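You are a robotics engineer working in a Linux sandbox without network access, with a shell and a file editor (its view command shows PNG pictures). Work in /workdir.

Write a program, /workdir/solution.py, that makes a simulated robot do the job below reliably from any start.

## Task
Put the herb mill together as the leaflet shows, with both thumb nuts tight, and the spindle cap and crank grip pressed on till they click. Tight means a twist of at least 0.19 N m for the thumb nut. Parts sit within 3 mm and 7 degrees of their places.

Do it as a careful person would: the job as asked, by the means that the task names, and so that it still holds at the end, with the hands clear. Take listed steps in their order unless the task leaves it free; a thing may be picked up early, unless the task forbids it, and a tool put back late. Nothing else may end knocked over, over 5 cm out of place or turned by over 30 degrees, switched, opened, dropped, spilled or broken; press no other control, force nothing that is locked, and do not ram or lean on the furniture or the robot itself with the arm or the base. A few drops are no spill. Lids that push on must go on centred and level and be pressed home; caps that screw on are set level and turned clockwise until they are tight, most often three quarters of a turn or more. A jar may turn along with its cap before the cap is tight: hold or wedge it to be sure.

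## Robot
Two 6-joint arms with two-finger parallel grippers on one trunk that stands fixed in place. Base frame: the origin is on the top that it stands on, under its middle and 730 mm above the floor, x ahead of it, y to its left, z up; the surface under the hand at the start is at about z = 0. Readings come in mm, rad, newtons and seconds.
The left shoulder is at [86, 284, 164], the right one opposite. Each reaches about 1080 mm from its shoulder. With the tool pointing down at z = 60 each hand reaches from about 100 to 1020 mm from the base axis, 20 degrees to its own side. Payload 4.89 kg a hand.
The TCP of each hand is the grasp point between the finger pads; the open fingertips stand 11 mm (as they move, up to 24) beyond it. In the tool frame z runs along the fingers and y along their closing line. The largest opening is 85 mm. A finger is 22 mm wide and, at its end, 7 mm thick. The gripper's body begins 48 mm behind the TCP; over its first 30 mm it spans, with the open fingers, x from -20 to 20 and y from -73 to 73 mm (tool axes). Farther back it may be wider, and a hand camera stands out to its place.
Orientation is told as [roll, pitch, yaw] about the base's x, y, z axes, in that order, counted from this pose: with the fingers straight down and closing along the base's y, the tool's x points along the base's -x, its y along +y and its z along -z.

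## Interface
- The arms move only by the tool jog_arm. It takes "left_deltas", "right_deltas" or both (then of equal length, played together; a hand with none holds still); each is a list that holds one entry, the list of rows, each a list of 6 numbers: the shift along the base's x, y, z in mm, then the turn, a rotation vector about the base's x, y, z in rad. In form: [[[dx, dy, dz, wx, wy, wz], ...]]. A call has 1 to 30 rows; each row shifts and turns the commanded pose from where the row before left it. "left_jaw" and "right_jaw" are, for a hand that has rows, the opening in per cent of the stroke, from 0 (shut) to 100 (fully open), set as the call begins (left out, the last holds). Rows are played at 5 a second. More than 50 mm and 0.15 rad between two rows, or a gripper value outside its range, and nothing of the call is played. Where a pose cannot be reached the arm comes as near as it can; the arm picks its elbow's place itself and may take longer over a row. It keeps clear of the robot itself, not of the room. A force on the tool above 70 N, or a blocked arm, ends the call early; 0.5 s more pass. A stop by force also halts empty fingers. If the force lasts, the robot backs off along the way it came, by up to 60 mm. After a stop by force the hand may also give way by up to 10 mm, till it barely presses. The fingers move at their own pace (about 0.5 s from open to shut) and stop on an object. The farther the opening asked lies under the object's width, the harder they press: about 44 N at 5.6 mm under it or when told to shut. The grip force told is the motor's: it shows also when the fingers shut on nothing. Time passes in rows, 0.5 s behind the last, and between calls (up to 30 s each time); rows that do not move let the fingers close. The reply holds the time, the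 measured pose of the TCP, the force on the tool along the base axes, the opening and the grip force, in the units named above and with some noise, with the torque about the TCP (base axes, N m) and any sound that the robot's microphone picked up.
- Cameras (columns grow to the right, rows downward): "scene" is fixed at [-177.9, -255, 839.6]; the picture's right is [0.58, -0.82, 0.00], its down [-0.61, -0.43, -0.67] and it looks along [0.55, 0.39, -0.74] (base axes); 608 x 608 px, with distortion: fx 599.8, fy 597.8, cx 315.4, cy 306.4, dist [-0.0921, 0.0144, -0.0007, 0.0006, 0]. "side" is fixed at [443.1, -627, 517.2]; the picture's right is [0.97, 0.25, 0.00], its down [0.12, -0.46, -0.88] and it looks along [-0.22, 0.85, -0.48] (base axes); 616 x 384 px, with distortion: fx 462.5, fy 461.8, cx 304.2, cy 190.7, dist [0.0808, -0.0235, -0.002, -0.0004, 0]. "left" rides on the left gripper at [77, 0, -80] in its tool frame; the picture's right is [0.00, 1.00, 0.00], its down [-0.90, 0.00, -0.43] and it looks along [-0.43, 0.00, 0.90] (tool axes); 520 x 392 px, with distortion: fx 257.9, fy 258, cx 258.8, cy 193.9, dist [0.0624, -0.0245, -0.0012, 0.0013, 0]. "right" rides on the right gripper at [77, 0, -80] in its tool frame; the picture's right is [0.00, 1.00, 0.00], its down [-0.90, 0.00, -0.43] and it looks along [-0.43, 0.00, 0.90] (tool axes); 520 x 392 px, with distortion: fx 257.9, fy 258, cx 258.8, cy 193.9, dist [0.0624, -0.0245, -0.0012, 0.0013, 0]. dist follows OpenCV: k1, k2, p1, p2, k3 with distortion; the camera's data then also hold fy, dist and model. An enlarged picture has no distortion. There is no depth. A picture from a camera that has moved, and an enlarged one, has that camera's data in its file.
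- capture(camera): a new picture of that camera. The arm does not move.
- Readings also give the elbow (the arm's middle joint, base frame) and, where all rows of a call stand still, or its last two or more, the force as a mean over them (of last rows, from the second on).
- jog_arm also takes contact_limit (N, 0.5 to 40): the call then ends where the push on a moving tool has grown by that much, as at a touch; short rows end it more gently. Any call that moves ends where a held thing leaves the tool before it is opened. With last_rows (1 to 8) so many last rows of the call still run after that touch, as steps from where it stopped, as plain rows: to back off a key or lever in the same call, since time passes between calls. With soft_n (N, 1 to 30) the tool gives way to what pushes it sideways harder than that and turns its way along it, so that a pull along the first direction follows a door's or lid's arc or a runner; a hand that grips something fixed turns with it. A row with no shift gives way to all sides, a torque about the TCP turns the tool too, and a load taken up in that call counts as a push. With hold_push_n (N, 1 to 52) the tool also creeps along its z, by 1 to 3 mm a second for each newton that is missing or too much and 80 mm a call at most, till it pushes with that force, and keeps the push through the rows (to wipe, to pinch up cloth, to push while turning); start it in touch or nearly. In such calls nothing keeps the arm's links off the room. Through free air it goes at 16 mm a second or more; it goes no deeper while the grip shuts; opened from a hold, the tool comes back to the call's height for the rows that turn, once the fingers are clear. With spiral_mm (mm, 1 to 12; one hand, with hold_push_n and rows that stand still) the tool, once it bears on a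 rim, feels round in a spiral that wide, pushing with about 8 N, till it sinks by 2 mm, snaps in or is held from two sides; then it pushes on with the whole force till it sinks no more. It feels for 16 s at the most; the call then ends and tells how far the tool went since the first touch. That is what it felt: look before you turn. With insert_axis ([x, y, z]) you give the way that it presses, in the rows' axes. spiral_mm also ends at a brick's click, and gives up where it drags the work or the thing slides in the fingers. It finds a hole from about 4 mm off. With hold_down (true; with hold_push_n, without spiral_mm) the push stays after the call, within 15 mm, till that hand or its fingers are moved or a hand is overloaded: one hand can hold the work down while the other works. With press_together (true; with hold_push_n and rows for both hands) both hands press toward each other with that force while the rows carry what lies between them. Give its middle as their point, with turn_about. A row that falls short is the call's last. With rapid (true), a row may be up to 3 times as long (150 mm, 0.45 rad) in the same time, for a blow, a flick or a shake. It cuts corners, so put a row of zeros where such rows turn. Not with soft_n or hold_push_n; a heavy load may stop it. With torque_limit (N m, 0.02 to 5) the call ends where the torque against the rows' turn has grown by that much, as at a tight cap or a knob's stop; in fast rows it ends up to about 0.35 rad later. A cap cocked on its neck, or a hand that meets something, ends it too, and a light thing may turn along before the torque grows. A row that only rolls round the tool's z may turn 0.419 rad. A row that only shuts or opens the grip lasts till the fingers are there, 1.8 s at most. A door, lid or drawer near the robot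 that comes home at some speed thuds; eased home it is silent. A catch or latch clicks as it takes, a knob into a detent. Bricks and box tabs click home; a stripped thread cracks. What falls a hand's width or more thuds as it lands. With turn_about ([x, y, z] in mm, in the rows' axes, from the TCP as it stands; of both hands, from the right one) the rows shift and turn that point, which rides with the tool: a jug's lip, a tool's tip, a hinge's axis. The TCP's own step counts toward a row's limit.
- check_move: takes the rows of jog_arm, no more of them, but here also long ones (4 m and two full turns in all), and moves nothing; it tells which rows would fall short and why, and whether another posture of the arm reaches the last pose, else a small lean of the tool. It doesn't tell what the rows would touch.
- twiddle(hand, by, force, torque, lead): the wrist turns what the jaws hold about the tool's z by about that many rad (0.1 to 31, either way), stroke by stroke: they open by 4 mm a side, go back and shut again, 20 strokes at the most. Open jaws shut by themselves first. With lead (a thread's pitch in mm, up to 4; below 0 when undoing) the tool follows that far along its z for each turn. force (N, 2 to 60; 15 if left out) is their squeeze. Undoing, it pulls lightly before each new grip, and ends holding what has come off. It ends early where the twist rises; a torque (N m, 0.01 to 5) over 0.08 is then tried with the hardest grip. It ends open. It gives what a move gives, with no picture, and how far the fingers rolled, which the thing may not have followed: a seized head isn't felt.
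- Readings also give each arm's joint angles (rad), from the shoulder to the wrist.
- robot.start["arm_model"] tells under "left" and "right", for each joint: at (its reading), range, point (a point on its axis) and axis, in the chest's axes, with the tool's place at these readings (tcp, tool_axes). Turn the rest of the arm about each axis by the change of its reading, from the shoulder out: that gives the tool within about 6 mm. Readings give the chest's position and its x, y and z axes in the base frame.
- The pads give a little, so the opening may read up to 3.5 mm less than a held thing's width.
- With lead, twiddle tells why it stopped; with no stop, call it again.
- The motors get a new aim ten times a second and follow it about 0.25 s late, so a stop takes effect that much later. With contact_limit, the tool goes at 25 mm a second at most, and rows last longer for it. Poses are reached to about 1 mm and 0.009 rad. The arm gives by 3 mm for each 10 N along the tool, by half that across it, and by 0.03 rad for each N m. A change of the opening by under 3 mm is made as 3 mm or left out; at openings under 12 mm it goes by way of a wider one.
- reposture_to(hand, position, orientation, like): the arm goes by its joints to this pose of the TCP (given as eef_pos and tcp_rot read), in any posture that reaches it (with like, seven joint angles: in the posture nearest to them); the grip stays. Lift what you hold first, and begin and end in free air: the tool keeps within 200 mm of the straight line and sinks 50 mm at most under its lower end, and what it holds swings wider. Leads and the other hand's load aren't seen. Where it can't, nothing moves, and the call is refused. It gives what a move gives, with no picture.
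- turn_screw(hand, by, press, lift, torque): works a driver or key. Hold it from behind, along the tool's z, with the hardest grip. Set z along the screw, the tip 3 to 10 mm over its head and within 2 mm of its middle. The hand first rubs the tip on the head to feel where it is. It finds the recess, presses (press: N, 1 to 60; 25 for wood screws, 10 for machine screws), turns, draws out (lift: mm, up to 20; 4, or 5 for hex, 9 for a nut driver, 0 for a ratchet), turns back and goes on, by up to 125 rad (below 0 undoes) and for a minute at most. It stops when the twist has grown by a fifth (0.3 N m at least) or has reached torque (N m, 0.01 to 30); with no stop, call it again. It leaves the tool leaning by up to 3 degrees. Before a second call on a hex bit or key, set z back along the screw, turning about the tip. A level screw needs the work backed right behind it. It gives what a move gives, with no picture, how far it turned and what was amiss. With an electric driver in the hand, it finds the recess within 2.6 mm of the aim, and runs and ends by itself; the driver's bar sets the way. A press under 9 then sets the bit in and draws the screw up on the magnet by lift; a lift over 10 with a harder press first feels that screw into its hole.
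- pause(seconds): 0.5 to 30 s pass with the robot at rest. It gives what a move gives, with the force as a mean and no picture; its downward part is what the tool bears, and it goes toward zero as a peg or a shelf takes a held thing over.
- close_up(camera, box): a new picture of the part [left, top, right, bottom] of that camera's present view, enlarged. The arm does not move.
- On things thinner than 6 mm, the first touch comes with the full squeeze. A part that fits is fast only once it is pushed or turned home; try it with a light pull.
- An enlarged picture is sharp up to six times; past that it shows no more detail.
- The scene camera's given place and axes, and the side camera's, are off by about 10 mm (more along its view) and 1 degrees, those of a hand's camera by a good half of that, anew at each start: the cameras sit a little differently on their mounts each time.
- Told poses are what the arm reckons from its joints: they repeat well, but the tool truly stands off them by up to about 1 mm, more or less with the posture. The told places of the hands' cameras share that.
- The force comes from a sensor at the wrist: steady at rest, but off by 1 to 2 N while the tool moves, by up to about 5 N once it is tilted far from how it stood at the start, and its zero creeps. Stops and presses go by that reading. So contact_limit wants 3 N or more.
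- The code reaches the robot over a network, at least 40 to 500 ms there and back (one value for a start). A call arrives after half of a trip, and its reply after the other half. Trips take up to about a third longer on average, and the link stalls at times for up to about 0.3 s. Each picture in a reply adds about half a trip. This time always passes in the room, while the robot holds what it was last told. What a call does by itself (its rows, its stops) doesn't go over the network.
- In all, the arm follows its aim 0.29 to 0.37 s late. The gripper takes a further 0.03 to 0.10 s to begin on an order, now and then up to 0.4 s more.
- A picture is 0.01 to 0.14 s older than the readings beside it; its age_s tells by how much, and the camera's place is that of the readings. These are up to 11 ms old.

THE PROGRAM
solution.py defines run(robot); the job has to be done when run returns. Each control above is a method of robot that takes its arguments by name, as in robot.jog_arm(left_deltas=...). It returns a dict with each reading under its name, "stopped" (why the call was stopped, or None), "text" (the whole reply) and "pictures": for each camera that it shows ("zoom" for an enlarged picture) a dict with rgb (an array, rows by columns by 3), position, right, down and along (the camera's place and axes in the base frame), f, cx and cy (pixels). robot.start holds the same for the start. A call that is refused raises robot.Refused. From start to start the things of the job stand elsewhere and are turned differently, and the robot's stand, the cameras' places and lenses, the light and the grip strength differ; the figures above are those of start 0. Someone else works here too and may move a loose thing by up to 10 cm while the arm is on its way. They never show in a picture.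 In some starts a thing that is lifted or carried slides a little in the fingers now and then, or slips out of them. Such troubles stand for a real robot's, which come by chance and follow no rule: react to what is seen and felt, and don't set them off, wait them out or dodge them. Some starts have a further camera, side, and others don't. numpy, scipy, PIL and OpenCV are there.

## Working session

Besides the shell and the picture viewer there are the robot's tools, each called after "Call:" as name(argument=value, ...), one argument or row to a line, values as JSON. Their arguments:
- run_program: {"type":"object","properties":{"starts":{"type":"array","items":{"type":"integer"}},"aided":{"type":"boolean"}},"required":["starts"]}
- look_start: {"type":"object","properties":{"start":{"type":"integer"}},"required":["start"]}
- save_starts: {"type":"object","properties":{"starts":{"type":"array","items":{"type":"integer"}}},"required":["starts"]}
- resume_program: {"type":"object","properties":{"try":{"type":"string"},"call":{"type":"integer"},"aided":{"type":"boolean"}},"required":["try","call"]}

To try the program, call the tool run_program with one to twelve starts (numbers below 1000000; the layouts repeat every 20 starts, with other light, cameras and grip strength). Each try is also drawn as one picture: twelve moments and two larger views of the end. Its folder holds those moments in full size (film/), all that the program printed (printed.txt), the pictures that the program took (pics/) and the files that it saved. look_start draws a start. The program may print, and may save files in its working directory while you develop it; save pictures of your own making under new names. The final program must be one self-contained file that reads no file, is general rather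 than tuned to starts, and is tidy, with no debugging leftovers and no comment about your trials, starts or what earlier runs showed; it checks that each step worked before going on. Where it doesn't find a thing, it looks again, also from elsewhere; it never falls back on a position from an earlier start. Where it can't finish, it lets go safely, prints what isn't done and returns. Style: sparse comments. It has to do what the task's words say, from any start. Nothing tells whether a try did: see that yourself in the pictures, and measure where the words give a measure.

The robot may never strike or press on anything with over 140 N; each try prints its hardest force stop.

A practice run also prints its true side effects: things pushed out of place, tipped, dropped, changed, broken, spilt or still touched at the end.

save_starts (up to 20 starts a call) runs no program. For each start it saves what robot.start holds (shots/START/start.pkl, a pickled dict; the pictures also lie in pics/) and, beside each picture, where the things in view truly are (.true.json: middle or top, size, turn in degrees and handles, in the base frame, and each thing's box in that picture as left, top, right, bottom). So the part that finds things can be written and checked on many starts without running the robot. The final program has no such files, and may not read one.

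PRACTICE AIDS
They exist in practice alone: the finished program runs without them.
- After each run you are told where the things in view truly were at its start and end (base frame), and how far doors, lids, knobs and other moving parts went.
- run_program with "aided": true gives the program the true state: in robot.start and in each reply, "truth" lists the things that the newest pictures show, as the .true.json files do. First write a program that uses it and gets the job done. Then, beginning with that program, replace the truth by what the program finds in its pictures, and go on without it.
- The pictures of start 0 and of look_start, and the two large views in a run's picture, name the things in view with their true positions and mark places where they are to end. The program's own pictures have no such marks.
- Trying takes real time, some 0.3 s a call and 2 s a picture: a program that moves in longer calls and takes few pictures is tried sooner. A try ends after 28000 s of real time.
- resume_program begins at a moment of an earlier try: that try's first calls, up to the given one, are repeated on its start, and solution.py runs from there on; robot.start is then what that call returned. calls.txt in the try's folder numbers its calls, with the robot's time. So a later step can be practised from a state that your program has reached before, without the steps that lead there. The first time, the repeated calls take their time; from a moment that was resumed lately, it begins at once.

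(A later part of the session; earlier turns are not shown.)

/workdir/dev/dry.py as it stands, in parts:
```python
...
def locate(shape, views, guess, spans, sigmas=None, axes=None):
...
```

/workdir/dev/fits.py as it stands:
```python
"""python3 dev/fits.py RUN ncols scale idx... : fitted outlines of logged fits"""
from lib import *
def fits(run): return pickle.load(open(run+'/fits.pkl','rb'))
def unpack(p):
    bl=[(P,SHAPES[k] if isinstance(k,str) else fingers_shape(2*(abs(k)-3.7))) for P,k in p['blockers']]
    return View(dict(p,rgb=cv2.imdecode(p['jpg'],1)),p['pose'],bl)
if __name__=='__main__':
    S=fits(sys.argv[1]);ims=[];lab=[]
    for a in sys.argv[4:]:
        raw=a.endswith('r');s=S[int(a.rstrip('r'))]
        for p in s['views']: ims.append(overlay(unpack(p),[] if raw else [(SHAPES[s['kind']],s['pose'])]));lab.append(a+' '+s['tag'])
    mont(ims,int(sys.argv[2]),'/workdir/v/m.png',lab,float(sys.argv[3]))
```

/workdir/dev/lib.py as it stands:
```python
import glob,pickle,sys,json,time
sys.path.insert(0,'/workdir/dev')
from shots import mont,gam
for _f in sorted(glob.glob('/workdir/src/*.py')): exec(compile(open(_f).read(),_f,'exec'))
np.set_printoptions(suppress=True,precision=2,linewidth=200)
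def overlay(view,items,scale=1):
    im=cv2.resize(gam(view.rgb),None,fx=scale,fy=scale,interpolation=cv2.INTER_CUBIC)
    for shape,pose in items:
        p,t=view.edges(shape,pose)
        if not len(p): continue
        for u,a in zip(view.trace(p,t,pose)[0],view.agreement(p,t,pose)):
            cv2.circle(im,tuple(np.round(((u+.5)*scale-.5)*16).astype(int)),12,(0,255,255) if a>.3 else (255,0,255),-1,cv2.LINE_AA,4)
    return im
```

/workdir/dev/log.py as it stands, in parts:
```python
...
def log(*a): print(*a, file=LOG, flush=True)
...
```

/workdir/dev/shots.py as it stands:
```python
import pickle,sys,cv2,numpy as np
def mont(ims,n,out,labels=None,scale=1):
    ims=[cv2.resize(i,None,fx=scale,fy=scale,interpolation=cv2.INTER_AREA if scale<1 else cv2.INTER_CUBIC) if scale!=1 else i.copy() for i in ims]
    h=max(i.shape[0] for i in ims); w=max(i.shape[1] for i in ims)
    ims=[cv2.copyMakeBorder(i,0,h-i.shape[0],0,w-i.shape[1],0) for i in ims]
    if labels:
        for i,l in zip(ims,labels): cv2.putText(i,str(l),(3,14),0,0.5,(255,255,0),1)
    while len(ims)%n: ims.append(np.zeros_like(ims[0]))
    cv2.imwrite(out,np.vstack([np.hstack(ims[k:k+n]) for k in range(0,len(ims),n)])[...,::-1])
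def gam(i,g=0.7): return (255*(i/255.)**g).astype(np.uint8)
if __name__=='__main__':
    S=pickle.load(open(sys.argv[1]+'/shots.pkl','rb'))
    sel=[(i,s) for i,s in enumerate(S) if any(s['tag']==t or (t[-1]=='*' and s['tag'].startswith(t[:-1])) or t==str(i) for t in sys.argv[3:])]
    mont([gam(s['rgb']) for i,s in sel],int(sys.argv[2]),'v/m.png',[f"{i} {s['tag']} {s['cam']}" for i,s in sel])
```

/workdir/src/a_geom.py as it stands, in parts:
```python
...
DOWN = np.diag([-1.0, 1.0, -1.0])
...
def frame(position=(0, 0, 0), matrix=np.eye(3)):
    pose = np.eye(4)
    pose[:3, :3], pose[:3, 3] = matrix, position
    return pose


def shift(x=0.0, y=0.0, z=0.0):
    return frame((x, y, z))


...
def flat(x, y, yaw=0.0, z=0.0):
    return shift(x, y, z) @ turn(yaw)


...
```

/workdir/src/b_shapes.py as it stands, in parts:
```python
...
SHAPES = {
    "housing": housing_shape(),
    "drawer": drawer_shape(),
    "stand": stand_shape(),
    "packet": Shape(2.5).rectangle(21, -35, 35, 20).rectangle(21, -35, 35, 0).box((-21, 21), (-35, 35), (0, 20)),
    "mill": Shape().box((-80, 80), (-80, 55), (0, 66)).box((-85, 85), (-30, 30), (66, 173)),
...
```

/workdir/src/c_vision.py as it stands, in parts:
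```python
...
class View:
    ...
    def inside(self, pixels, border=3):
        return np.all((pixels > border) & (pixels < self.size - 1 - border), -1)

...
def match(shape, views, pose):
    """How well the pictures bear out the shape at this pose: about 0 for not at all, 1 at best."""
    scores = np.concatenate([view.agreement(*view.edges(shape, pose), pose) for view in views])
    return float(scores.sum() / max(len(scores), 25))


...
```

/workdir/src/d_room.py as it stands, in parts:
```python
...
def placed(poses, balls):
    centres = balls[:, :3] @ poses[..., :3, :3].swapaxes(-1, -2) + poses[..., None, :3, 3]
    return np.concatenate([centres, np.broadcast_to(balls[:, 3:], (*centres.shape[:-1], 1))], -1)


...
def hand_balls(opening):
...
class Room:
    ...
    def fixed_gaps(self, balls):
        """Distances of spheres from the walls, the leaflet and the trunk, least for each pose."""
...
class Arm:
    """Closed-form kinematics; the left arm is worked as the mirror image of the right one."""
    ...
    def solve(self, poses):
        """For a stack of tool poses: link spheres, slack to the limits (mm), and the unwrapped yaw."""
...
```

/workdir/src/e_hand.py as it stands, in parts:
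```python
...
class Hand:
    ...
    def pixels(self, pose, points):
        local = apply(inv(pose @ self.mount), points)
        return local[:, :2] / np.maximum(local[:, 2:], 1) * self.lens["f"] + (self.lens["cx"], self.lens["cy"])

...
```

```bash
cd /workdir && python3 - <<'EOF'
import sys,re
sys.path.insert(0,'/workdir/dev')
from lib import *
from fits import *
S=fits('runs/030_start1')
s=[s for s in S if s['tag']=='candidates grip'][0]
ims=[];lab=[]
for i,p in enumerate(s['views']):
    v=unpack(p); u=v.pixels(np.array([566,-166,16.]))
    if v.inside(u):
        im=gam(v.rgb); x,y=u.astype(int); im=cv2.copyMakeBorder(im,80,80,80,80,0)[y:y+160,x:x+160]
        pose,q=locate(SHAPES['grip'],[v],flat(566,-166),[3,3,0,0,0,0])
        ims.append(cv2.resize(im,(320,320))); lab.append(f'{i} q{q:.2f} {v.pose[:3,3].round()}')
print(lab); mont(ims,4,'/workdir/v/m.png',lab,1)
# start 23: gaps to the true leaflet at the logged stops
room=Room(); room.left_wall=550; room.far_wall=700; room.leaflet=flat(534,115)@shift(-95.5)
arm=Arm((60,420,164)); out=[]
for l in open('runs/030_start23/log.txt'):
    m=re.match(r'#(\d+) t\d+ (\S+) l \[(.*?)\] \[(.*?)\] w([\d.]+)',l)
    if m:
        P=frame(np.array(m[3].split(),float),Rotation.from_euler('xyz',np.array(m[4].split(),float),degrees=True).as_matrix()@DOWN)
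        L=arm.solve(P[None])[0][:,4:]; H=placed(P[None],hand_balls(float(m[5])))
        room.left_wall=900
        out.append((round(room.fixed_gaps(L)[0]),round(room.fixed_gaps(H)[0]),m[1],m[2],m[3],m[4]))
for o in sorted(out,key=lambda o:min(o[:2]))[:14]: print(o)
EOF
grep -n "thud\|CHECK\|REFUSED\|stopped.*force on the tool [a-z]* above\|blocked" runs/030_start23/log.txt | cut -c1-220 | head
```

```text
['11 q0.00 [326.  -6. 403.]', '15 q0.84 [ 330. -176.  403.]']
(32, 9, '280', 'settle<take<lift', ' 468.9 -128.8   25.1', ' 0.  0. 90.')
(33, 10, '277', 'take<lift<fetch', ' 467.8 -129.    25. ', ' 0.  0. 90.')
(33, 10, '278', 'settle<take<lift', ' 467.8 -129.    25.1', ' 0.  0. 90.')
(33, 10, '279', 'settle<take<lift', ' 467.8 -129.    25.1', ' 0.  0. 90.')
(32, 10, '281', 'set_opening<take<lift', ' 468.6 -128.9   25.2', ' 0.  0. 90.')
(47, 13, '275', 'follow<take<lift', ' 468.1 -129.2   55.1', ' 0.  0. 90.')
(52, 15, '282', 'rise<lift<fetch', ' 468.2 -128.8   64.9', ' 0.  0. 90.')
(52, 16, '283', 'rise<back_off<fit', ' 468.2 -128.9   64.9', ' 0.  0. 90.')
(22, 16, '298', 'take<lift<bring_out', ' 477.1 -133.    24.9', ' -0.  15. -84.')
(22, 16, '299', 'settle<take<lift', ' 477.1 -133.    24.9', ' -0.  15. -84.')
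(22, 16, '300', 'settle<take<lift', ' 477.1 -133.    24.9', ' -0.  15. -84.')
(22, 16, '301', 'settle<take<lift', ' 477.1 -133.    24.9', ' -0.  15. -84.')
(22, 16, '302', 'set_opening<take<lift', ' 477.1 -133.4   25.7', '  0.  15. -84.')
(49, 17, '211', 'follow<travel<go_and_see', '418.3 200.7  90.1', '  0.  20. -14.')
```

View /workdir/v/m.png

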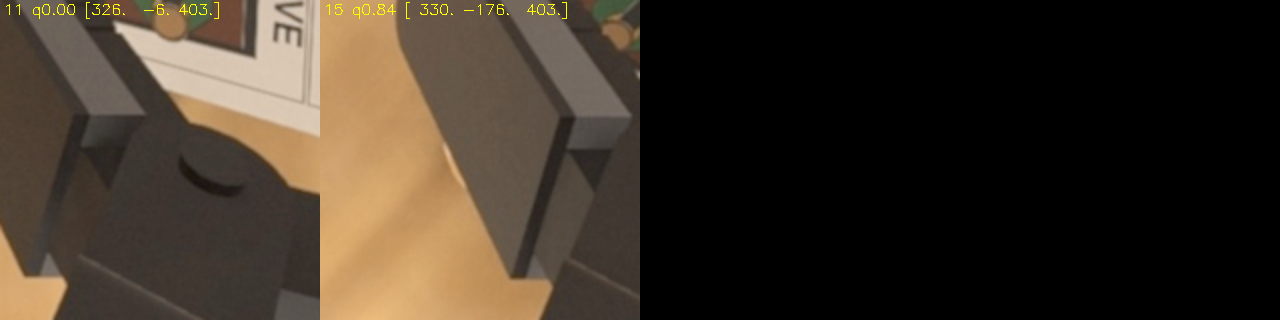

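```bash
cd /workdir && wc -l src/* && cat src/a_geom.py src/b_shapes.py
```

```text
   80 src/a_geom.py
  236 src/b_shapes.py
  163 src/c_vision.py
  132 src/d_room.py
  281 src/e_hand.py
   98 src/f_survey.py
  240 src/g_bench.py
  484 src/h_job.py
 1714 total
"""Assembles the herb mill. Lengths are in mm; poses are 4 x 4 matrices in the base frame."""
from contextlib import contextmanager, suppress
from functools import cached_property, partial
from itertools import islice, product
from typing import NamedTuple

import cv2
import numpy as np
from scipy.spatial.transform import Rotation

# ---------------------------------------------------------------- geometry

EX, EY, EZ = np.eye(3)
DOWN = np.diag([-1.0, 1.0, -1.0])
CORNERS = np.array([(x, y, z) for x in (-1, 1) for y in (-1, 1) for z in (-1, 1)], float)


def rot(vector):
    return Rotation.from_rotvec(vector).as_matrix()


def rotvec(matrix):
    return Rotation.from_matrix(matrix[:3, :3]).as_rotvec()


def frame(position=(0, 0, 0), matrix=np.eye(3)):
    pose = np.eye(4)
    pose[:3, :3], pose[:3, 3] = matrix, position
    return pose


def shift(x=0.0, y=0.0, z=0.0):
    return frame((x, y, z))


def turn(degrees, axis=EZ):
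    return frame(matrix=rot(np.radians(degrees) * axis))


def flat(x, y, yaw=0.0, z=0.0):
    return shift(x, y, z) @ turn(yaw)


def raised(pose, height):
    return shift(z=height) @ pose


def inv(pose):
    return frame(-pose[:3, :3].T @ pose[:3, 3], pose[:3, :3].T)


def apply(pose, points):
    return np.asarray(points, float) @ pose[:3, :3].T + pose[:3, 3]


def yaw_of(pose):
    return np.degrees(np.arctan2(pose[1, 0] - pose[0, 1], pose[0, 0] + pose[1, 1]))


def tilt_of(pose):
    return np.degrees(np.arccos(np.clip(pose[2, 2], -1, 1)))


def wrap(angle, period=360.0):
    return (angle + period / 2) % period - period / 2


def norm(vectors):
    return np.linalg.norm(vectors, axis=-1)


def unit(vectors):
    return vectors / np.maximum(norm(vectors), 1e-9)[..., None]


def spokes(count):
    angles = np.arange(count) * 2 * np.pi / count
    return np.c_[np.cos(angles), np.sin(angles), np.zeros(count)]


# ---------------------------------------------------------------- what things look like


class Shape:
    """A thing's visible edges, and the convex solids that hide edges and that the arms avoid."""

    def __init__(self, spacing=2.0):
        self.spacing = spacing
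        self.points, self.tangents = np.zeros((0, 3)), np.zeros((0, 3))
        self.solids, self.cones, self.blocks, self.rims = [], [], [], []

    def add(self, points, tangents):
        self.points = np.r_[self.points, points]
        self.tangents = np.r_[self.tangents, np.broadcast_to(tangents, points.shape)]
        return self

    def line(self, start, end, least=3):
        start, end = np.array(start, float), np.array(end, float)
        count = max(least, int(norm(end - start) / self.spacing))
        share = 0.04 + 0.92 * (np.arange(count)[:, None] + 0.5) / count
        return self.add(start + share * (end - start), unit(end - start))

    def polygon(self, corners, z):
        for start, end in zip(corners, corners[1:] + corners[:1]):
            self.line((*start, z), (*end, z))
        return self

    def rectangle(self, half_x, y0, y1, z):
        return self.polygon([(-half_x, y0), (half_x, y0), (half_x, y1), (-half_x, y1)], z)

    def circle(self, radius, z, x=0.0):
        self.rims.append((radius, z, x))
        out = spokes(max(17, int(2 * np.pi * radius / self.spacing)))
        return self.add(out * radius + (x, 0, z), np.cross(EZ, out))

    def fluted(self, radius, z, flutes, depth, phase):
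        self.rims.append((radius, z, 0.0))
        out = spokes(7 * flutes)
        wave = flutes * (np.arctan2(out[:, 1:2], out[:, :1]) - np.radians(phase))
        along = np.cross(EZ, out) - out * flutes * depth * np.sin(wave)
        return self.add(out * radius * (1 + depth * np.cos(wave)) + (0, 0, z), unit(along))

    def box(self, xs, ys, zs):
        low, high = np.sort(np.array([xs, ys, zs], float)).T
        self.solids.append((np.r_[np.eye(3), -np.eye(3)], np.r_[high, -low]))
        self.blocks.append([*(low + high) / 2, *(high - low) / 2, 0.0])
        return self

    def lathe(self, profile, x=0.0):
        """A turned body from (radius, height) pairs; its outline depends on the point of view."""
        out = spokes(20)
        for (r0, z0), (r1, z1) in zip(profile, profile[1:]):
            normals = unit(out - (r1 - r0) / (z1 - z0) * EZ)
            offsets = np.sum(normals * (out * r0 * 0.988 + (x, 0, z0)), 1)
            self.solids.append((np.r_[normals, [EZ, -EZ]], np.r_[offsets, z1 + 0.2, 0.2 - z0]))
            self.cones.append((x, r0, z0, r1, z1))
            self.blocks.append([x, 0, (z0 + z1) / 2, 0, 0, (z1 - z0) / 2, max(r0, r1)])
        return self

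    def hides(self, points, eye):
        hidden = np.zeros(len(points), bool)
        for normals, offsets in self.solids:
            rate = (eye - points) @ normals.T
            cut = (offsets - 0.35 - points @ normals.T) / np.where(rate == 0, 1e-12, rate)
            enter = np.where(rate < 0, cut, 0).max(1).clip(0)
            hidden |= enter < np.where(rate >= 0, cut, 1).min(1).clip(None, 1)
        return hidden

    def outline(self, eye):
        """Points and directions of the edges that can be seen from the eye."""
        edges = Shape(self.spacing).add(self.points, self.tangents)
        for x, r0, z0, r1, z1 in self.cones:
            dx, dy, dz = eye - (x, 0, z0)
            cosine = (r0 + (r1 - r0) / (z1 - z0) * dz) / max(np.hypot(dx, dy), 1e-6)
            if abs(cosine) < 0.85:
                for angle in np.arctan2(dy, dx) + np.array([-1, 1]) * np.arccos(cosine):
                    out = np.array([np.cos(angle), np.sin(angle), 0])
                    edges.line(out * r0 + (x, 0, z0), out * r1 + (x, 0, z1), 1)
        seen = ~self.hides(edges.points, eye)
        return edges.points[seen], edges.tangents[seen]

    @cached_property
    def height(self):
        return max(block[2] + block[5] for block in self.blocks)

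    @cached_property
    def balls(self):
        """Spheres (x, y, z, radius) that roughly fill the shape."""
        balls = []
        for *centre, hx, hy, hz, radius in self.blocks:
            half = np.array([hx + radius, hy + radius, hz])
            size = np.clip(half.min(), 3.0, 9.0)
            reach = np.maximum(half - size, 0)
            axes = [np.linspace(-r, r, int(np.ceil(r / 9)) + 1) for r in reach]
            grid = np.stack(np.meshgrid(*axes), -1).reshape(-1, 3)
            if radius:
                grid[:, :2] *= np.minimum(1, reach[0] / np.maximum(norm(grid[:, :2]), 1e-9))[:, None]
            balls.append(np.c_[grid + centre, np.full(len(grid), size)])
        return np.concatenate(balls)


STUD_X, STUD_TOP, PIN_X, PIN_TOP = 62.0, 104.0, 70.2, 19.0
BUSH_TOP, FRONT_Y, FLOOR_Z = 66.2, -44.8, 10.0
SPINDLE_LENGTH, SPINDLE_SHOULDER, SPINDLE_IN_STAND = 109.0, 88.2, 4.0
PAD_LENGTH = 37.6
LEAFLET_LEAN, LEAFLET_HALF, LEAFLET_TOP = np.radians(59.0), 211.0, 266.0


def fingertip(opening):
    """How far the fingertips stand beyond the TCP."""
    return np.sqrt(57.0 ** 2 - (opening / 2 - 6) ** 2) - 32.8


def pads_shape(opening):
    shape, tip = Shape(1.6), fingertip(opening)
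    root = tip - PAD_LENGTH
    for side in (-1, 1):
        face, inner, outer = side * (opening / 2 + np.array([0, 1.57, 6.62]))
        shape.line((-11.02, face, root), (-11.02, face, tip - 4.8)).line((-6.2, face, tip), (6.2, face, tip), 10)
        shape.line((11.02, inner, root), (11.02, inner, tip - 4.8))
        shape.line((11.02, outer, root), (11.02, outer, tip - 4.8))
        shape.line((11.02, inner, root), (11.02, outer, root), 7).line((11.02, face, root), (-11.02, face, root), 6)
        shape.line((9.42, face, tip - 1.23), (9.42, outer, tip - 1.23), 7)
    return shape


def fingers_shape(opening):
    shape, tip = Shape(), fingertip(opening)
    for side in (-1, 1):
        face = side * (opening / 2 - 0.3)
        shape.box((-11.8, 11.8), (face, face + side * 8), (tip - PAD_LENGTH, tip + 0.3))
        shape.box((-9, 9), (face, face + side * 16), (tip - PAD_LENGTH, tip - 3))
        shape.box((-19, 19), (face + side, face + side * 45), (-90, tip - PAD_LENGTH - 1))
    return shape


def housing_shape():
    shape = Shape(4.0).rectangle(74.75, -46.75, 46.75, 66).rectangle(80, -80, 55, 0).rectangle(79.8, -79.8, 54.8, 8)
    shape.box((-80, 80), (-80, 55), (0, 8)).box((-70, 70), (-44.7, 44.7), (0, 52))
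    shape.box((-75, 75), (-47, 47), (52, 66))
    shape.spacing = 2.0
    shape.circle(25.9, 66).circle(9.03, BUSH_TOP).circle(5.5, BUSH_TOP)
    for x in (-STUD_X, STUD_X):
        shape.circle(7.5, 90.1, x).lathe([(7.5, 66), (7.5, 90.1)], x).lathe([(3, 90.1), (3, STUD_TOP)], x)
    return shape


def drawer_shape():
    shape = Shape(3.0).rectangle(27.7, 0.6, 79, 31).rectangle(24.2, 3.9, 75.7, 31)
    shape.spacing = 2.0
    shape.rectangle(29.8, -7.4, 0, 38).rectangle(29.8, -7.4, 0, 0)
    for x in (-8, 8):
        shape.line((x, -25, 19), (x, -13.5, 19))
    shape.box((-27.7, 27.7), (0, 79), (0, 31)).box((-29.8, 29.8), (-7.4, 0), (0, 38))
    return shape.box((-6, 6), (-26, -7.4), (13, 25))


def spindle_shape():
    shape = Shape(3.0).lathe([(4, 0), (4, SPINDLE_SHOULDER)]).circle(4, SPINDLE_SHOULDER).circle(4, 0.5)
    shape.spacing = 0.5
    shape.rectangle(2.25, -2.25, 2.25, SPINDLE_LENGTH).rectangle(2.8, -2.8, 2.8, SPINDLE_LENGTH - 0.5)
    return shape.box((-2.8, 2.8), (-2.8, 2.8), (SPINDLE_SHOULDER, SPINDLE_LENGTH - 0.5))


def stand_shape():
    shape = Shape(2.5).rectangle(27.3, -27.3, 27.3, 30).rectangle(27.4, -27.4, 27.4, 0).circle(4.8, 30)
    return shape.box((-27.4, 27.4), (-27.4, 27.4), (0, 30))


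def hopper_shape():
    corners = [(74, -13), (74, 13), (60.2, 26.9), (-60.2, 26.9)]
    corners += [(-x, -y) for x, y in corners]
    shape = Shape(4.0).polygon(corners, 3.5).polygon(corners, 0)
    shape.box((-60, 60), (-26.9, 26.9), (0, 3.5)).box((-74, 74), (-13, 13), (0, 3.5))
    shape.spacing = 2.0
    shape.lathe([(21, 3.5), (30, 26), (30, 42)])
    for radius in (30, 26.95, 10.05, 4.65):
        shape.circle(radius, 42)
    for side in (-1, 1):
        shape.circle(4.1, 3.5, side * STUD_X)
        shape.line((side * 10, 4, 42), (side * 26, 4, 42)).line((side * 10, -4, 42), (side * 26, -4, 42))
    return shape


def crank_shape():
    bar = [(10, -6.8), (79, -6.8), (79, 6.8), (10, 6.8)]
    shape = Shape(2.5).polygon(bar, 4.8).polygon(bar, 0).box((9, 79), (-6.8, 6.8), (0, 4.8))
    shape.spacing = 1.5
    shape.circle(10.75, 11.9).circle(10.75, 0).lathe([(10.75, 0), (10.75, 11.9)]).rectangle(3.3, -3.3, 3.3, 11.9)
    return shape.lathe([(3, 4.8), (3, PIN_TOP - 1)], PIN_X).circle(2.05, PIN_TOP, PIN_X)


def cone_shape():
    shape = Shape(1.5).lathe([(15.2, 0), (15.2, 8), (8.4, 20)])
    for radius, z in ((15.46, 0), (15.46, 8), (8.63, 20), (4.26, 20)):
        shape.fluted(radius, z, 12, 0.038, -0.66 * z)
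    return shape


def leaflet_shape():
    """The card's border and ruled lines; its origin is the middle of its lower edge."""
    shape, up = Shape(7.0), np.array([np.cos(LEAFLET_LEAN), 0, np.sin(LEAFLET_LEAN)])
    for height in (0, 93, 178, 263, 300):
        shape.line(height * up - 205 * EY, height * up + 205 * EY)
    for y in (-210, -100.5, 0, 100.5, 210):
        shape.line(y * EY, y * EY + 263 * up)
    return shape


def turned(profile, rims, spacing=1.5):
    shape = Shape(spacing).lathe(profile)
    for radius, z in rims:
        shape.circle(radius, z)
    return shape


SHAPES = {
    "housing": housing_shape(),
    "drawer": drawer_shape(),
    "stand": stand_shape(),
    "packet": Shape(2.5).rectangle(21, -35, 35, 20).rectangle(21, -35, 35, 0).box((-21, 21), (-35, 35), (0, 20)),
    "mill": Shape().box((-80, 80), (-80, 55), (0, 66)).box((-85, 85), (-30, 30), (66, 173)),
    "way": Shape().box((-46, 46), (-165, -45), (0, 60)),
    "mount": Shape().lathe([(52, 0), (52, 45), (38, 46), (38, 92)]).box((-115, 72), (-28, 28), (90, 114)),
    "spindle": spindle_shape(),
    "spring": turned([(7.4, 1), (7.4, 11)], [(7.4, 10.5), (5.4, 10.5), (7.4, 1)], 1.0),
    "cone": cone_shape(),
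    "ring": turned([(25, 0), (25, 30)], [(25, 30), (19.45, 30), (25, 0)], 2.0),
    "hopper": hopper_shape(),
    "nut": turned([(9, 0), (9, 7.5), (12.3, 7.9), (12.3, 22)], [(12.3, 22), (3.45, 22), (12.3, 7.9)], 1.2),
    "crank": crank_shape(),
    "cap": turned([(10, 0), (10, 12), (7, 15)], [(10, 0), (10, 12), (7, 15)], 1.2),
    "grip": turned([(9, 0), (13, 16), (13, 25), (11, 29), (6, 31)], [(9, 0), (13, 16), (13, 25), (11, 29)]),
}
```

```bash
cd /workdir && cat src/h_job.py
```

```text
# ---------------------------------------------------------------- the assembly

SPINDLE_FOOT = 48.0
SPINDLE_TOP = SPINDLE_FOOT + SPINDLE_LENGTH
CRANK_Z = SPINDLE_FOOT + SPINDLE_SHOULDER
NUT_HOLD, NUT_CLEAR, NUT_PITCH, NUT_TURNS = 127.5, 31.0, 1.0, 9
NUT_SNUG, NUT_AMPLE = 0.13, 0.29
PINCH_Z, PINCH_WIDE, PINCH_NARROW, PINCH_HOME = 152.0, 50.0, 43.0, 36.8


class Seat(NamedTuple):
    place: tuple    # in the housing's frame
    top: float      # height of what the part goes over or into
    guided: float   # height of the part's foot from which on the spindle is inside it; 0 if it never is
    free: float     # how far above its place the part may stop and still count as put on


SEATS = {
    "drawer": Seat((0, FRONT_Y, FLOOR_Z), 0, 0, 0),
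    "spindle": Seat((0, 0, SPINDLE_FOOT), BUSH_TOP, 0, 4),
    "spring": Seat((0, 0, BUSH_TOP), SPINDLE_TOP, 130, 2),
    "cone": Seat((0, 0, 78), SPINDLE_TOP, 130, 2),
    "ring": Seat((0, 0, 60), SPINDLE_TOP, 0, 2),
    "hopper": Seat((0, 0, 90.1), SPINDLE_TOP, 114, 2),
    "nut": Seat((STUD_X, 0, 93.8), STUD_TOP, 0, 8.4),
    "crank": Seat((0, 0, CRANK_Z), SPINDLE_TOP, 147, 2),
    "grip": Seat((PIN_X, 0, CRANK_Z + 2), CRANK_Z + PIN_TOP, 0, 5),
    "cap": Seat((0, 0, CRANK_Z + 12), SPINDLE_TOP, 0, 6),
}
DRAWER_OUT, DRAWER_IN, KNOB = -87.0, -41.0, 26.0
# Places of the TCP in the housing's frame, yaws to try there, and how many of them must be free.
WORK = [(0, 0, 220, ANY_YAW[::2], 8), (0, 0, 110, ANY_YAW[::2], 8), (-STUD_X, 0, 150, ANY_YAW[::2], 6),
        (STUD_X, 0, 150, ANY_YAW[::2], 6), (PIN_X, 0, 210, ANY_YAW[::2], 6), (0, -120, 100, ACROSS, 1),
        (0, -130, 44, ACROSS, 1)]


class Assembly(Bench):
    def place_of(self, part, housing=None):
        """Where the part belongs, going by the things that it sits on."""
        housing = self.housing.pose if housing is None else housing
        x, y, z = SEATS[part.kind].place
        if part.kind == "nut" and self.all("nut").index(part):
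            x = -x
        place = housing @ shift(x, y, z)
        if part.kind == "grip" and self.crank.fitted:
            place[:2, 3] = apply(self.crank.pose, (PIN_X, 0, PIN_TOP))[:2]
        elif part.kind in ("crank", "cap") and self.spindle.fitted:
            place[:2, 3] = apply(self.spindle.pose, (0, 0, SPINDLE_LENGTH))[:2]
        return level(place)

    def seatings(self, part, grasp, opening, housing=None):
        """The ways in that have room, the easiest first; each is a list of tool poses."""
        hand, seat, place = self.hand, SEATS[part.kind], self.place_of(part, housing)
        ground, entry = place[2, 3] - seat.place[2], place.copy()
        if seat.guided and self.spindle.fitted:
            twist = wrap(yaw_of(inv(place) @ self.spindle.pose), 90) * (part is self.crank)
            entry = flat(*apply(self.spindle.pose, (0, 0, SPINDLE_LENGTH))[:2], yaw_of(place) + twist, place[2, 3])
        if part.kind == "drawer":
            stages = [place @ shift(0, y, 2) for y in (DRAWER_OUT, DRAWER_IN)]
        else:
            stages = [(entry, seat.top + 6), *[(entry, seat.guided), (place, seat.guided - 6)] * bool(seat.guided)]
            stages = [raised(pose, height - seat.place[2]) for pose, height in stages] + [place]
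        ways = np.array([np.array(stages) @ turn(yaw) @ inv(grasp) for yaw in range(0, 360, SYMMETRY.get(part.kind, 15))])
        if seat.top == SPINDLE_TOP:
            ways[..., 2, 3] = np.maximum(ways[..., 2, 3], ground + SPINDLE_TOP + 1.5 - PALM)
        slack = np.minimum(hand.slack(ways[:, 0], opening, (part, grasp), margin=0),
                           hand.slack(ways[:, -1], opening + 12, skip=(part, self.spindle), margin=0))
        effort = [abs(wrap(yaw_of(way[0] @ FLIP) - hand.yaw)) / 30 for way in ways] - np.minimum(slack, 12)
        return [ways[index] for index in np.argsort(effort) if slack[index] > 0]

    def fitting_picks(self, part):
        """The ways to take the part from which it can go straight into its place."""
        return self.picks(part, GRIPS[part.kind][:1], PITCHES[:7] if part is self.spindle else (0,),
                          lambda pick: self.seatings(part, inv(pick.pose) @ part.pose, pick.grip.width))

    def is_handy(self, part, pose):
        """Whether the part, standing at the pose, is out of the way and can be taken beside the growing mill."""
        trial, others = Thing(part.kind, pose), [thing for thing in self.room.things if thing is not part]
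        mill = self.reserved[0]
        with self.room.supposing(self.reserved[:-1] if part.kind == "drawer" else self.reserved):
            if self.room.thing_gaps(placed(pose, part.shape.balls)) < 5:
                return False
        with self.room.supposing(others + [mill] * (part.kind != "drawer")):
            picks = list(islice(self.picks(trial, GRIPS[part.kind][:1], (0,)), 4))
        if part.kind in ("drawer", "crank"):
            with self.room.supposing(self.all("stand") + [self.spindle] * (part.kind == "drawer")):
                picks = [pick for pick in picks
                         if self.seatings(part, inv(pick.pose) @ pose, pick.grip.width, mill.pose)]
        return bool(picks)

    def bring_out(self, part):
        self.lift(part, self.picks(part, GRIPS[part.kind], PITCHES))
        self.set_down(lambda spot: self.is_handy(part, spot))

    def fetch(self, part):
        first = next(self.fitting_picks(part), None) if part.known else None
        self.find(part, first and yaw_of(first.pose @ FLIP))
        try:
            self.lift(part, self.fitting_picks(part))
        except NoWay:
            if part is self.spindle:
                raise
            self.bring_out(part)
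            self.find(part)
            self.lift(part, self.fitting_picks(part))

    def standing(self):
        """The things that cannot be moved out of the way."""
        return [thing for thing in self.things if thing.kind in ("stand", "spindle", "packet")]

    def is_open(self, thing, spare):
        balls = placed(thing.pose, thing.shape.balls[::5])
        with self.room.supposing(self.standing()):
            return min(self.room.fixed_gaps(balls), self.room.thing_gaps(balls)) > spare

    def is_workable(self, site, spare=0.0):
        """Whether the hand would get at every place of the mill, with room to spare, if the housing stood there."""
        hand, room, fixed = self.hand, self.room, self.standing()
        if not self.is_open(Thing("mill", site), 3 + spare):
            return False
        with room.supposing(fixed):
            for x, y, z, yaws, needed in WORK:
                poses = [site @ tool_pose((x, y, z), yaw) for yaw in yaws]
                if np.sum(hand.slack(poses, 50, margin=2) > spare) < needed:
                    return False
        with room.supposing(fixed + [Thing("housing", site)]):
            drawer, grip = Thing("drawer", np.eye(4)), GRIPS["drawer"][0]
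            return (any(self.seatings(drawer, inv(grip_pose(np.eye(4), grip, yaw)), grip.width, site)
                        for yaw in grip.yaws)
                    and next(self.picks(self.spindle, GRIPS["spindle"], PITCHES[:7]), None) is not None)

    def track(self, site):
        """The housing at places along the way from where it stands to the site."""
        way = (site - level(self.housing.pose))[:3, 3]
        return [Thing("housing", shift(*-way * share) @ site) for share in np.linspace(0, 1, int(norm(way) / 25) + 2)]

    def choose_site(self):
        """Where the housing stands, if that will do, or else the nearest good place for it."""
        here, best = level(self.housing.pose), None
        if self.is_workable(here):
            return here
        for move in sorted(product(range(-300, 301, 12), repeat=2), key=norm):
            site = shift(*move) @ here
            if best is not None and norm((site - here)[:2, 3]) > norm((best - here)[:2, 3]) + 100:
                break
            if self.is_workable(site, 6.0) and all(self.is_open(thing, 3.0) for thing in self.track(site)[:-1]):
                best = site if best is None else best
                with self.room.supposing(self.standing()):
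                    if len(self.pinches(site @ shift(PIN_X))) > 3:
                        return site
        if best is None:
            raise Failed("there is no room to work round the housing")
        return best

    def clear_site(self):
        """Moves aside the parts that are in the way or hard to get at, and shifts the housing if it must."""
        if self.hand.load:
            self.set_down()
        if not self.stand.known:
            self.find(self.stand)
        self.find(self.housing)
        self.measure_mill()
        site = self.choose_site()
        stays = np.allclose(site, level(self.housing.pose))
        self.reserved = [Thing("mill", site), *([] if stays else self.track(site)), Thing("way", site)]
        for part in self.room.things:
            if part.kind in SEATS and part is not self.spindle:
                if not part.known:
                    self.find(part)
                for _ in range(3):
                    if not self.is_handy(part, part.pose):
                        self.find(part)
                        self.bring_out(part)
        if stays:
            return True
        self.slide_housing(site)
        return self.is_workable(level(self.housing.pose)) and self.clear_site()

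    def slide_housing(self, site):
        hand, housing = self.hand, self.housing
        self.find(housing)
        self.take(housing, self.picks(housing, GRIPS["housing"], PITCHES[:5], lambda pick: hand.slack(
            [site @ inv(housing.pose) @ pick.pose], pick.opening, skip=(housing,), margin=3)[0] > 0))
        hand.move(site @ inv(hand.grasp), 3.0, still=2, contact_limit=25)
        hand.let_go(8)
        hand.rise(50)
        self.find(housing)

    def measure_mill(self):
        """Measures the housing and the spindle's top from straight above."""
        hand, housing, spindle = self.hand, self.housing, self.spindle
        for _ in range(2):
            points = apply(housing.pose, np.r_[CORNERS * (72, 42, 0) + (0, 0, 66), [(0, 0, SPINDLE_TOP)]])
            hand.go_and_see(points, 120)
            view = hand.look(around(housing.shape, housing.pose, 3), skip=(housing,))
            pose, quality = locate(housing.shape, [view], housing.pose, [5, 5, 0, 0, 0, 3])
            before = housing.pose
            if quality > LOOKS["housing"].least:
                housing.pose = pose
            else:
                housing.known = False
                self.find(housing)
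            for part in self.room.things:
                if part.fitted:
                    part.pose = housing.pose @ inv(before) @ part.pose
            if quality > LOOKS["housing"].least:
                break
        if spindle.fitted and not self.crank.fitted:
            guess = housing.pose @ shift(z=SPINDLE_FOOT) @ turn(wrap(yaw_of(inv(housing.pose) @ spindle.pose), 90))
            view = hand.look(apply(guess, CORNERS * 9 + (0, 0, SPINDLE_LENGTH)), skip=(spindle,))
            pose, quality = locate(spindle.shape, [view], guess, [0, 0, 0, 2.5, 2.5, 45], [0.2, 0.2, 0.3, 3, 3, 45])
            if quality < 0.45:
                raise Failed("the spindle's top is not where it should be")
            spindle.pose = pose

    def is_seated(self, part):
        """Looks for the part at its place, from aside and from above, and measures the mill anew."""
        hand, drawer = self.hand, part.kind == "drawer"
        place = self.place_of(part)
        part.pose, part.known, part.fitted = place, True, False
        points = around(part.shape, place, 8)
        points = points[apply(inv(place), points)[:, 1] < 10] if drawer else points[points[:, 2] > 60]
        hand.go_and_see(points, 140, 0.45, yaw_of(place) + 90 if drawer else None, 4.0 if drawer else 1.0)
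        views = [hand.look(points, skip=(part,))]
        self.measure_mill()
        views.append(hand.look(points, skip=(part,)))
        place, swing = self.place_of(part), {"spindle": 45, "crank": 20, "cone": 15, "hopper": 2}.get(part.kind, 0)
        spans = [1.5, 3, 0, 0, 0, 1] if drawer else [2, 2, 2.5, 0, 0, swing]
        pose, quality = locate(part.shape, views, place, spans, np.add(spans, (0, 0, 0.3, 0.7, 0.7, 0)))
        spans = [2, 25, 0, 0, 0, 2] if drawer else [2.5, 2.5, 30, 0, 0, swing]
        other, better = locate(part.shape, views, place @ (shift(y=-24) if drawer else shift(z=29)), spans,
                               np.add(spans, (0, 0, 0.3, 3, 3, 0)))
        if better > quality + 0.1:
            pose, quality = other, better
        part.pose, part.known = pose, quality > 0.3
        off = inv(place) @ pose
        play = 2.0 * (part.kind == "grip")
        part.fitted = bool(part.known and norm(off[:3, 3]) < 2.8 + play and tilt_of(off) < 4.5 + play)
        return part.fitted

    def is_on_mill(self, part):
        off = (inv(self.place_of(part)) @ part.pose)[:3, 3]
        if part is self.hand.load or not part.known:
            return False
        return abs(off[0]) < 4 and (-50 < off[1] < 4 if part.kind == "drawer" else abs(off[1]) < 4 and off[2] > -4)

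    def approach(self, part):
        """Carries the part to where its way in begins, and returns that way."""
        hand, housing = self.hand, self.housing
        if hand.load is not part:
            self.fetch(part)
        starts = [way[0] for way in self.seatings(part, hand.grasp, hand.opening)]
        aside = shift(*(20 * EZ - 8 * housing.pose[:3, 1]) * (part.kind == "drawer"))
        start = starts[hand.travel([aside @ start for start in starts])]
        self.check_hold()
        view = hand.look(around(housing.shape, housing.pose, 3), skip=(housing,))
        if len(view.edges(housing.shape, housing.pose)[0]) > 60:
            if locate(housing.shape, [view], housing.pose, [4, 4, 0, 0, 0, 2])[1] < 0.3:
                hand.rise(20)
                self.measure_mill()
                raise Failed("the mill has been moved")
        ways = self.seatings(part, hand.grasp, hand.opening)
        if not ways:
            raise NoWay(f"there is no room to put the {part.kind} on")
        way = min(ways, key=lambda way: np.abs(way[0] - start).sum())
        hand.settle(way[0])
        return way

    def lower(self, part, way):
        """Lowers the part along its way, feeling round for the hole wherever it catches."""
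        hand, low_enough = self.hand, way[-1][2, 3] + SEATS[part.kind].free
        for _ in range(4):
            path = [hand.aim]
            for stage in [*way[1:-1], raised(way[-1], -1)]:
                if stage[2, 3] < path[-1][2, 3]:
                    path += list(hand.line(path[-1], stage, 3.0))
            hand.play(path[1:], contact_limit=4)
            caught = hand.pose[2, 3]
            if caught < low_enough:
                return
            hand.play([hand.aim] * 2, hold_push_n=6, spiral_mm=3, insert_axis=[0, 0, -1])
            if hand.pose[2, 3] < low_enough:
                return
            if hand.pose[2, 3] > caught - 1.5:
                break
            way = shift(*(hand.pose - way[np.argmin(np.abs(way[:, 2, 3] - caught))])[:2, 3]) @ way
        hand.rise(10)
        self.check_hold()
        self.measure_mill()
        raise Failed(f"the {part.kind} did not go on")

    def slip_on(self, part):
        if not part.fitted:
            self.lower(part, self.approach(part))
            self.hand.let_go()
            self.hand.rise(30)

    def slide_in(self, drawer):
        hand = self.hand
        if not self.is_on_mill(drawer):
            start, end = self.approach(drawer)
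            if hand.move(end, 4.0, contact_limit=5) and norm((hand.pose - end)[:3, 3]) > 8:
                hand.move(start, 8.0)
                hand.rise(30)
                self.set_down()
                self.measure_mill()
                raise Failed("the drawer did not go into its opening")
            hand.move(raised(hand.aim, -4), 1.5, contact_limit=3)
            hand.let_go(10)
            hand.rise(45)
        place = self.place_of(drawer)
        out = (inv(place) @ drawer.pose)[1, 3]
        starts = [place @ tool_pose((0, out - KNOB - 18, 34), yaw) for yaw in ACROSS]
        start = starts[hand.travel([raised(pose, 30) for pose in starts], 0)]
        if hand.move(start, 6.0, contact_limit=5):
            raise Failed("the fingers did not get behind the drawer's knob")
        hand.move(shift(*place[:3, 1] * (10 - out)) @ start, 4.0, contact_limit=5)
        hand.move(shift(*place[:3, 1] * -10) @ hand.aim)
        drawer.pose = place
        hand.rise(50)

    def screw_on(self, nut):
        hand, stud = self.hand, self.place_of(nut)
        if self.is_on_mill(nut):
            hovers = [tool_pose((*stud[:2, 3], NUT_HOLD + 30), yaw) for yaw in ANY_YAW]
            if hand.move(raised(hovers[hand.travel(hovers, NUT_CLEAR)], -30), 5.0, contact_limit=5):
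                raise Failed("the fingers did not get round the nut")
        else:
            self.lower(nut, self.approach(nut))
        hand.load, nut.pose = None, stud
        mill = [thing for thing in self.things if thing.fitted] + [self.housing, nut]
        back, ahead = (hand.free_roll(way, NUT_CLEAR, mill) for way in (1, -1))
        start, stroke = tool_pose(hand.aim[:3, 3], hand.yaw + back), max(back + ahead, 10)
        for _ in range(NUT_TURNS * 360 // stroke):
            self.regrip(start)
            if hand.move(raised(start, -NUT_PITCH * stroke / 360) @ turn(stroke), torque_limit=0.11):
                self.regrip(start)
                twist = self.tighten(min(stroke, 130))
                if twist > NUT_SNUG:
                    break
        else:
            twist = 0.0
        hand.set_opening(NUT_CLEAR)
        hand.rise(40)
        if twist < NUT_SNUG:
            raise Failed("the nut did not come tight")
        print(f"The nut took a twist of {twist:.2f} N m.")

    def regrip(self, pose):
        """Rolls back with the fingers open just so far that they clear both the nut and the hopper."""
        hand = self.hand
        hand.set_opening(NUT_CLEAR)
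        hand.move(pose, still=1)
        hand.set_opening(0)
        if abs(hand.opening - GRIPS["nut"][0].width) > 3:
            hand.set_opening(NUT_CLEAR)
            raise Failed("the fingers did not close on the nut")

    def tighten(self, degrees):
        """Turns in small steps until the twist is ample or the pads have slid over the knurl; returns its peak."""
        hand, twists = self.hand, []
        for _ in range(degrees // 4):
            hand.play([hand.aim @ turn(4)] * 4)
            twists.append(hand.reply[hand.side + "_moment"][2])
            if twists[-1] > NUT_AMPLE or len(twists) > 10 and max(twists) < NUT_SNUG:
                break
        return max(twists)

    def press_on(self, part):
        hand, hand.snapped = self.hand, False
        if not self.is_on_mill(part):
            self.lower(part, self.approach(part))
        elif part.fast:
            return
        else:
            self.take(part, self.picks(part, GRIPS[part.kind], (0,)))
        for force in (12, 18, 24, 30):
            if not hand.snapped:
                hand.play([hand.aim] * 5, hold_push_n=force)
        part.fast = hand.snapped
        hand.let_go()
        hand.rise(30)
        if not part.fast:
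            raise Failed(f"the {part.kind} did not click")

    def pinches(self, pin):
        """Poses of a hand on its side that have one fingertip under the crank's end and one over its grip."""
        hand, close = self.hand, (self.crank, *self.all("grip"), *self.all("nut"))
        lean, heading, way = np.array(list(product((90, 84), range(-120, 121, 10), (-1, 1)))).T
        poses = np.array([flat(*pin[:2, 3], yaw_of(pin) + yaw, PINCH_Z) @ turn(roll, EX)
                          for yaw, roll in zip(heading + 90 * way, way * lean)])
        poses = poses @ FLIP @ shift(z=7 - fingertip(PINCH_NARROW))
        room = np.minimum(hand.slack(poses, PINCH_WIDE, skip=close, margin=3),
                          hand.slack(poses @ shift(z=-45), PINCH_WIDE, margin=5))
        order = np.argsort(abs(heading) / 60 - lean - np.minimum(room, 8))
        return poses[order[room[order] > 0]]

    def pinch_on(self, grip):
        """The crank gives way under a push from above, so the fingers press grip and crank together."""
        hand, hand.snapped = self.hand, False
        if not self.is_on_mill(grip):
            self.slip_on(grip)
            if not self.is_seated(grip) and not self.is_on_mill(grip):
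                raise Failed("the grip did not stay on its pin")
        if grip.fast:
            return
        pinches = self.pinches(flat(*grip.pose[:2, 3], yaw_of(self.crank.pose)))
        try:
            pinch = pinches[hand.travel(pinches @ shift(z=-45), PINCH_WIDE)]
        except NoWay:
            return self.press_on(grip)
        outside = hand.aim
        hand.settle(outside)
        if not hand.move(pinch @ shift(z=-10), 5.0, contact_limit=5):
            hand.set_opening(PINCH_NARROW)
            hand.move(pinch, 3.0, contact_limit=8)
        if norm((hand.pose - pinch)[:3, 3]) < 4:
            hand.play([hand.aim] * 6, 0)
            grip.fast = hand.snapped or PINCH_HOME - 4 < hand.opening < PINCH_HOME
            hand.set_opening(PINCH_NARROW + 2)
        hand.move(outside, 6.0, still=1)
        if not grip.fast:
            raise Failed("the grip did not click")

    def attempt(self, action, times=6):
        """Repeats the action until it reports success, getting the hand clear after each mishap."""
        for index in range(times):
            try:
                if action():
                    return
                trouble = "it did not check out"
            except (Failed, self.robot.Refused) as mishap:
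                trouble = mishap
                self.back_off(afresh=index % 2)
            print("Trying again:", trouble)
        raise Failed(trouble)

    def back_off(self, afresh):
        try:
            self.hand.rise()
            if afresh and self.hand.load not in (None, self.spindle):
                self.set_down()
        except (Failed, self.robot.Refused):
            self.hand.lose_aim()

    def fit(self, part, put_on):
        def once():
            if not part.known and norm((part.pose - self.place_of(part))[:2, 3]) < 15:
                self.is_seated(part)
            put_on(part)
            return self.is_seated(part)

        self.attempt(once)

    def steps(self):
        yield "looking over the table", lambda: (self.measure_room(), self.survey())
        yield "making room", lambda: self.attempt(self.clear_site, 8)
        ways = {"drawer": self.slide_in, "nut": self.screw_on, "grip": self.pinch_on, "cap": self.press_on}
        for kind in SEATS:
            for part in self.all(kind):
                yield f"fitting the {kind}", partial(self.fit, part, ways.get(kind, self.slip_on))

    def stand_clear(self):
        for hand in (self.hand, self.idle):
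            try:
                if hand.load:
                    self.set_down()
                hand.travel([shift(-x, 0, z) @ hand.home for x, z in ((0, 0), (40, 30), (100, 30))], STROKE)
            except (Failed, self.robot.Refused) as mishap:
                print(f"The {hand.side} hand could not be parked:", mishap)


def run(robot):
    assembly = Assembly(robot)
    steps = list(assembly.steps())
    for index, (name, action) in enumerate(steps):
        try:
            action()
        except (Failed, robot.Refused) as trouble:
            print(f"Stopped while {name}: {trouble}. Not done:", ", ".join(name for name, _ in steps[index:]))
            break
    else:
        print("The herb mill is together.")
    assembly.stand_clear()
```

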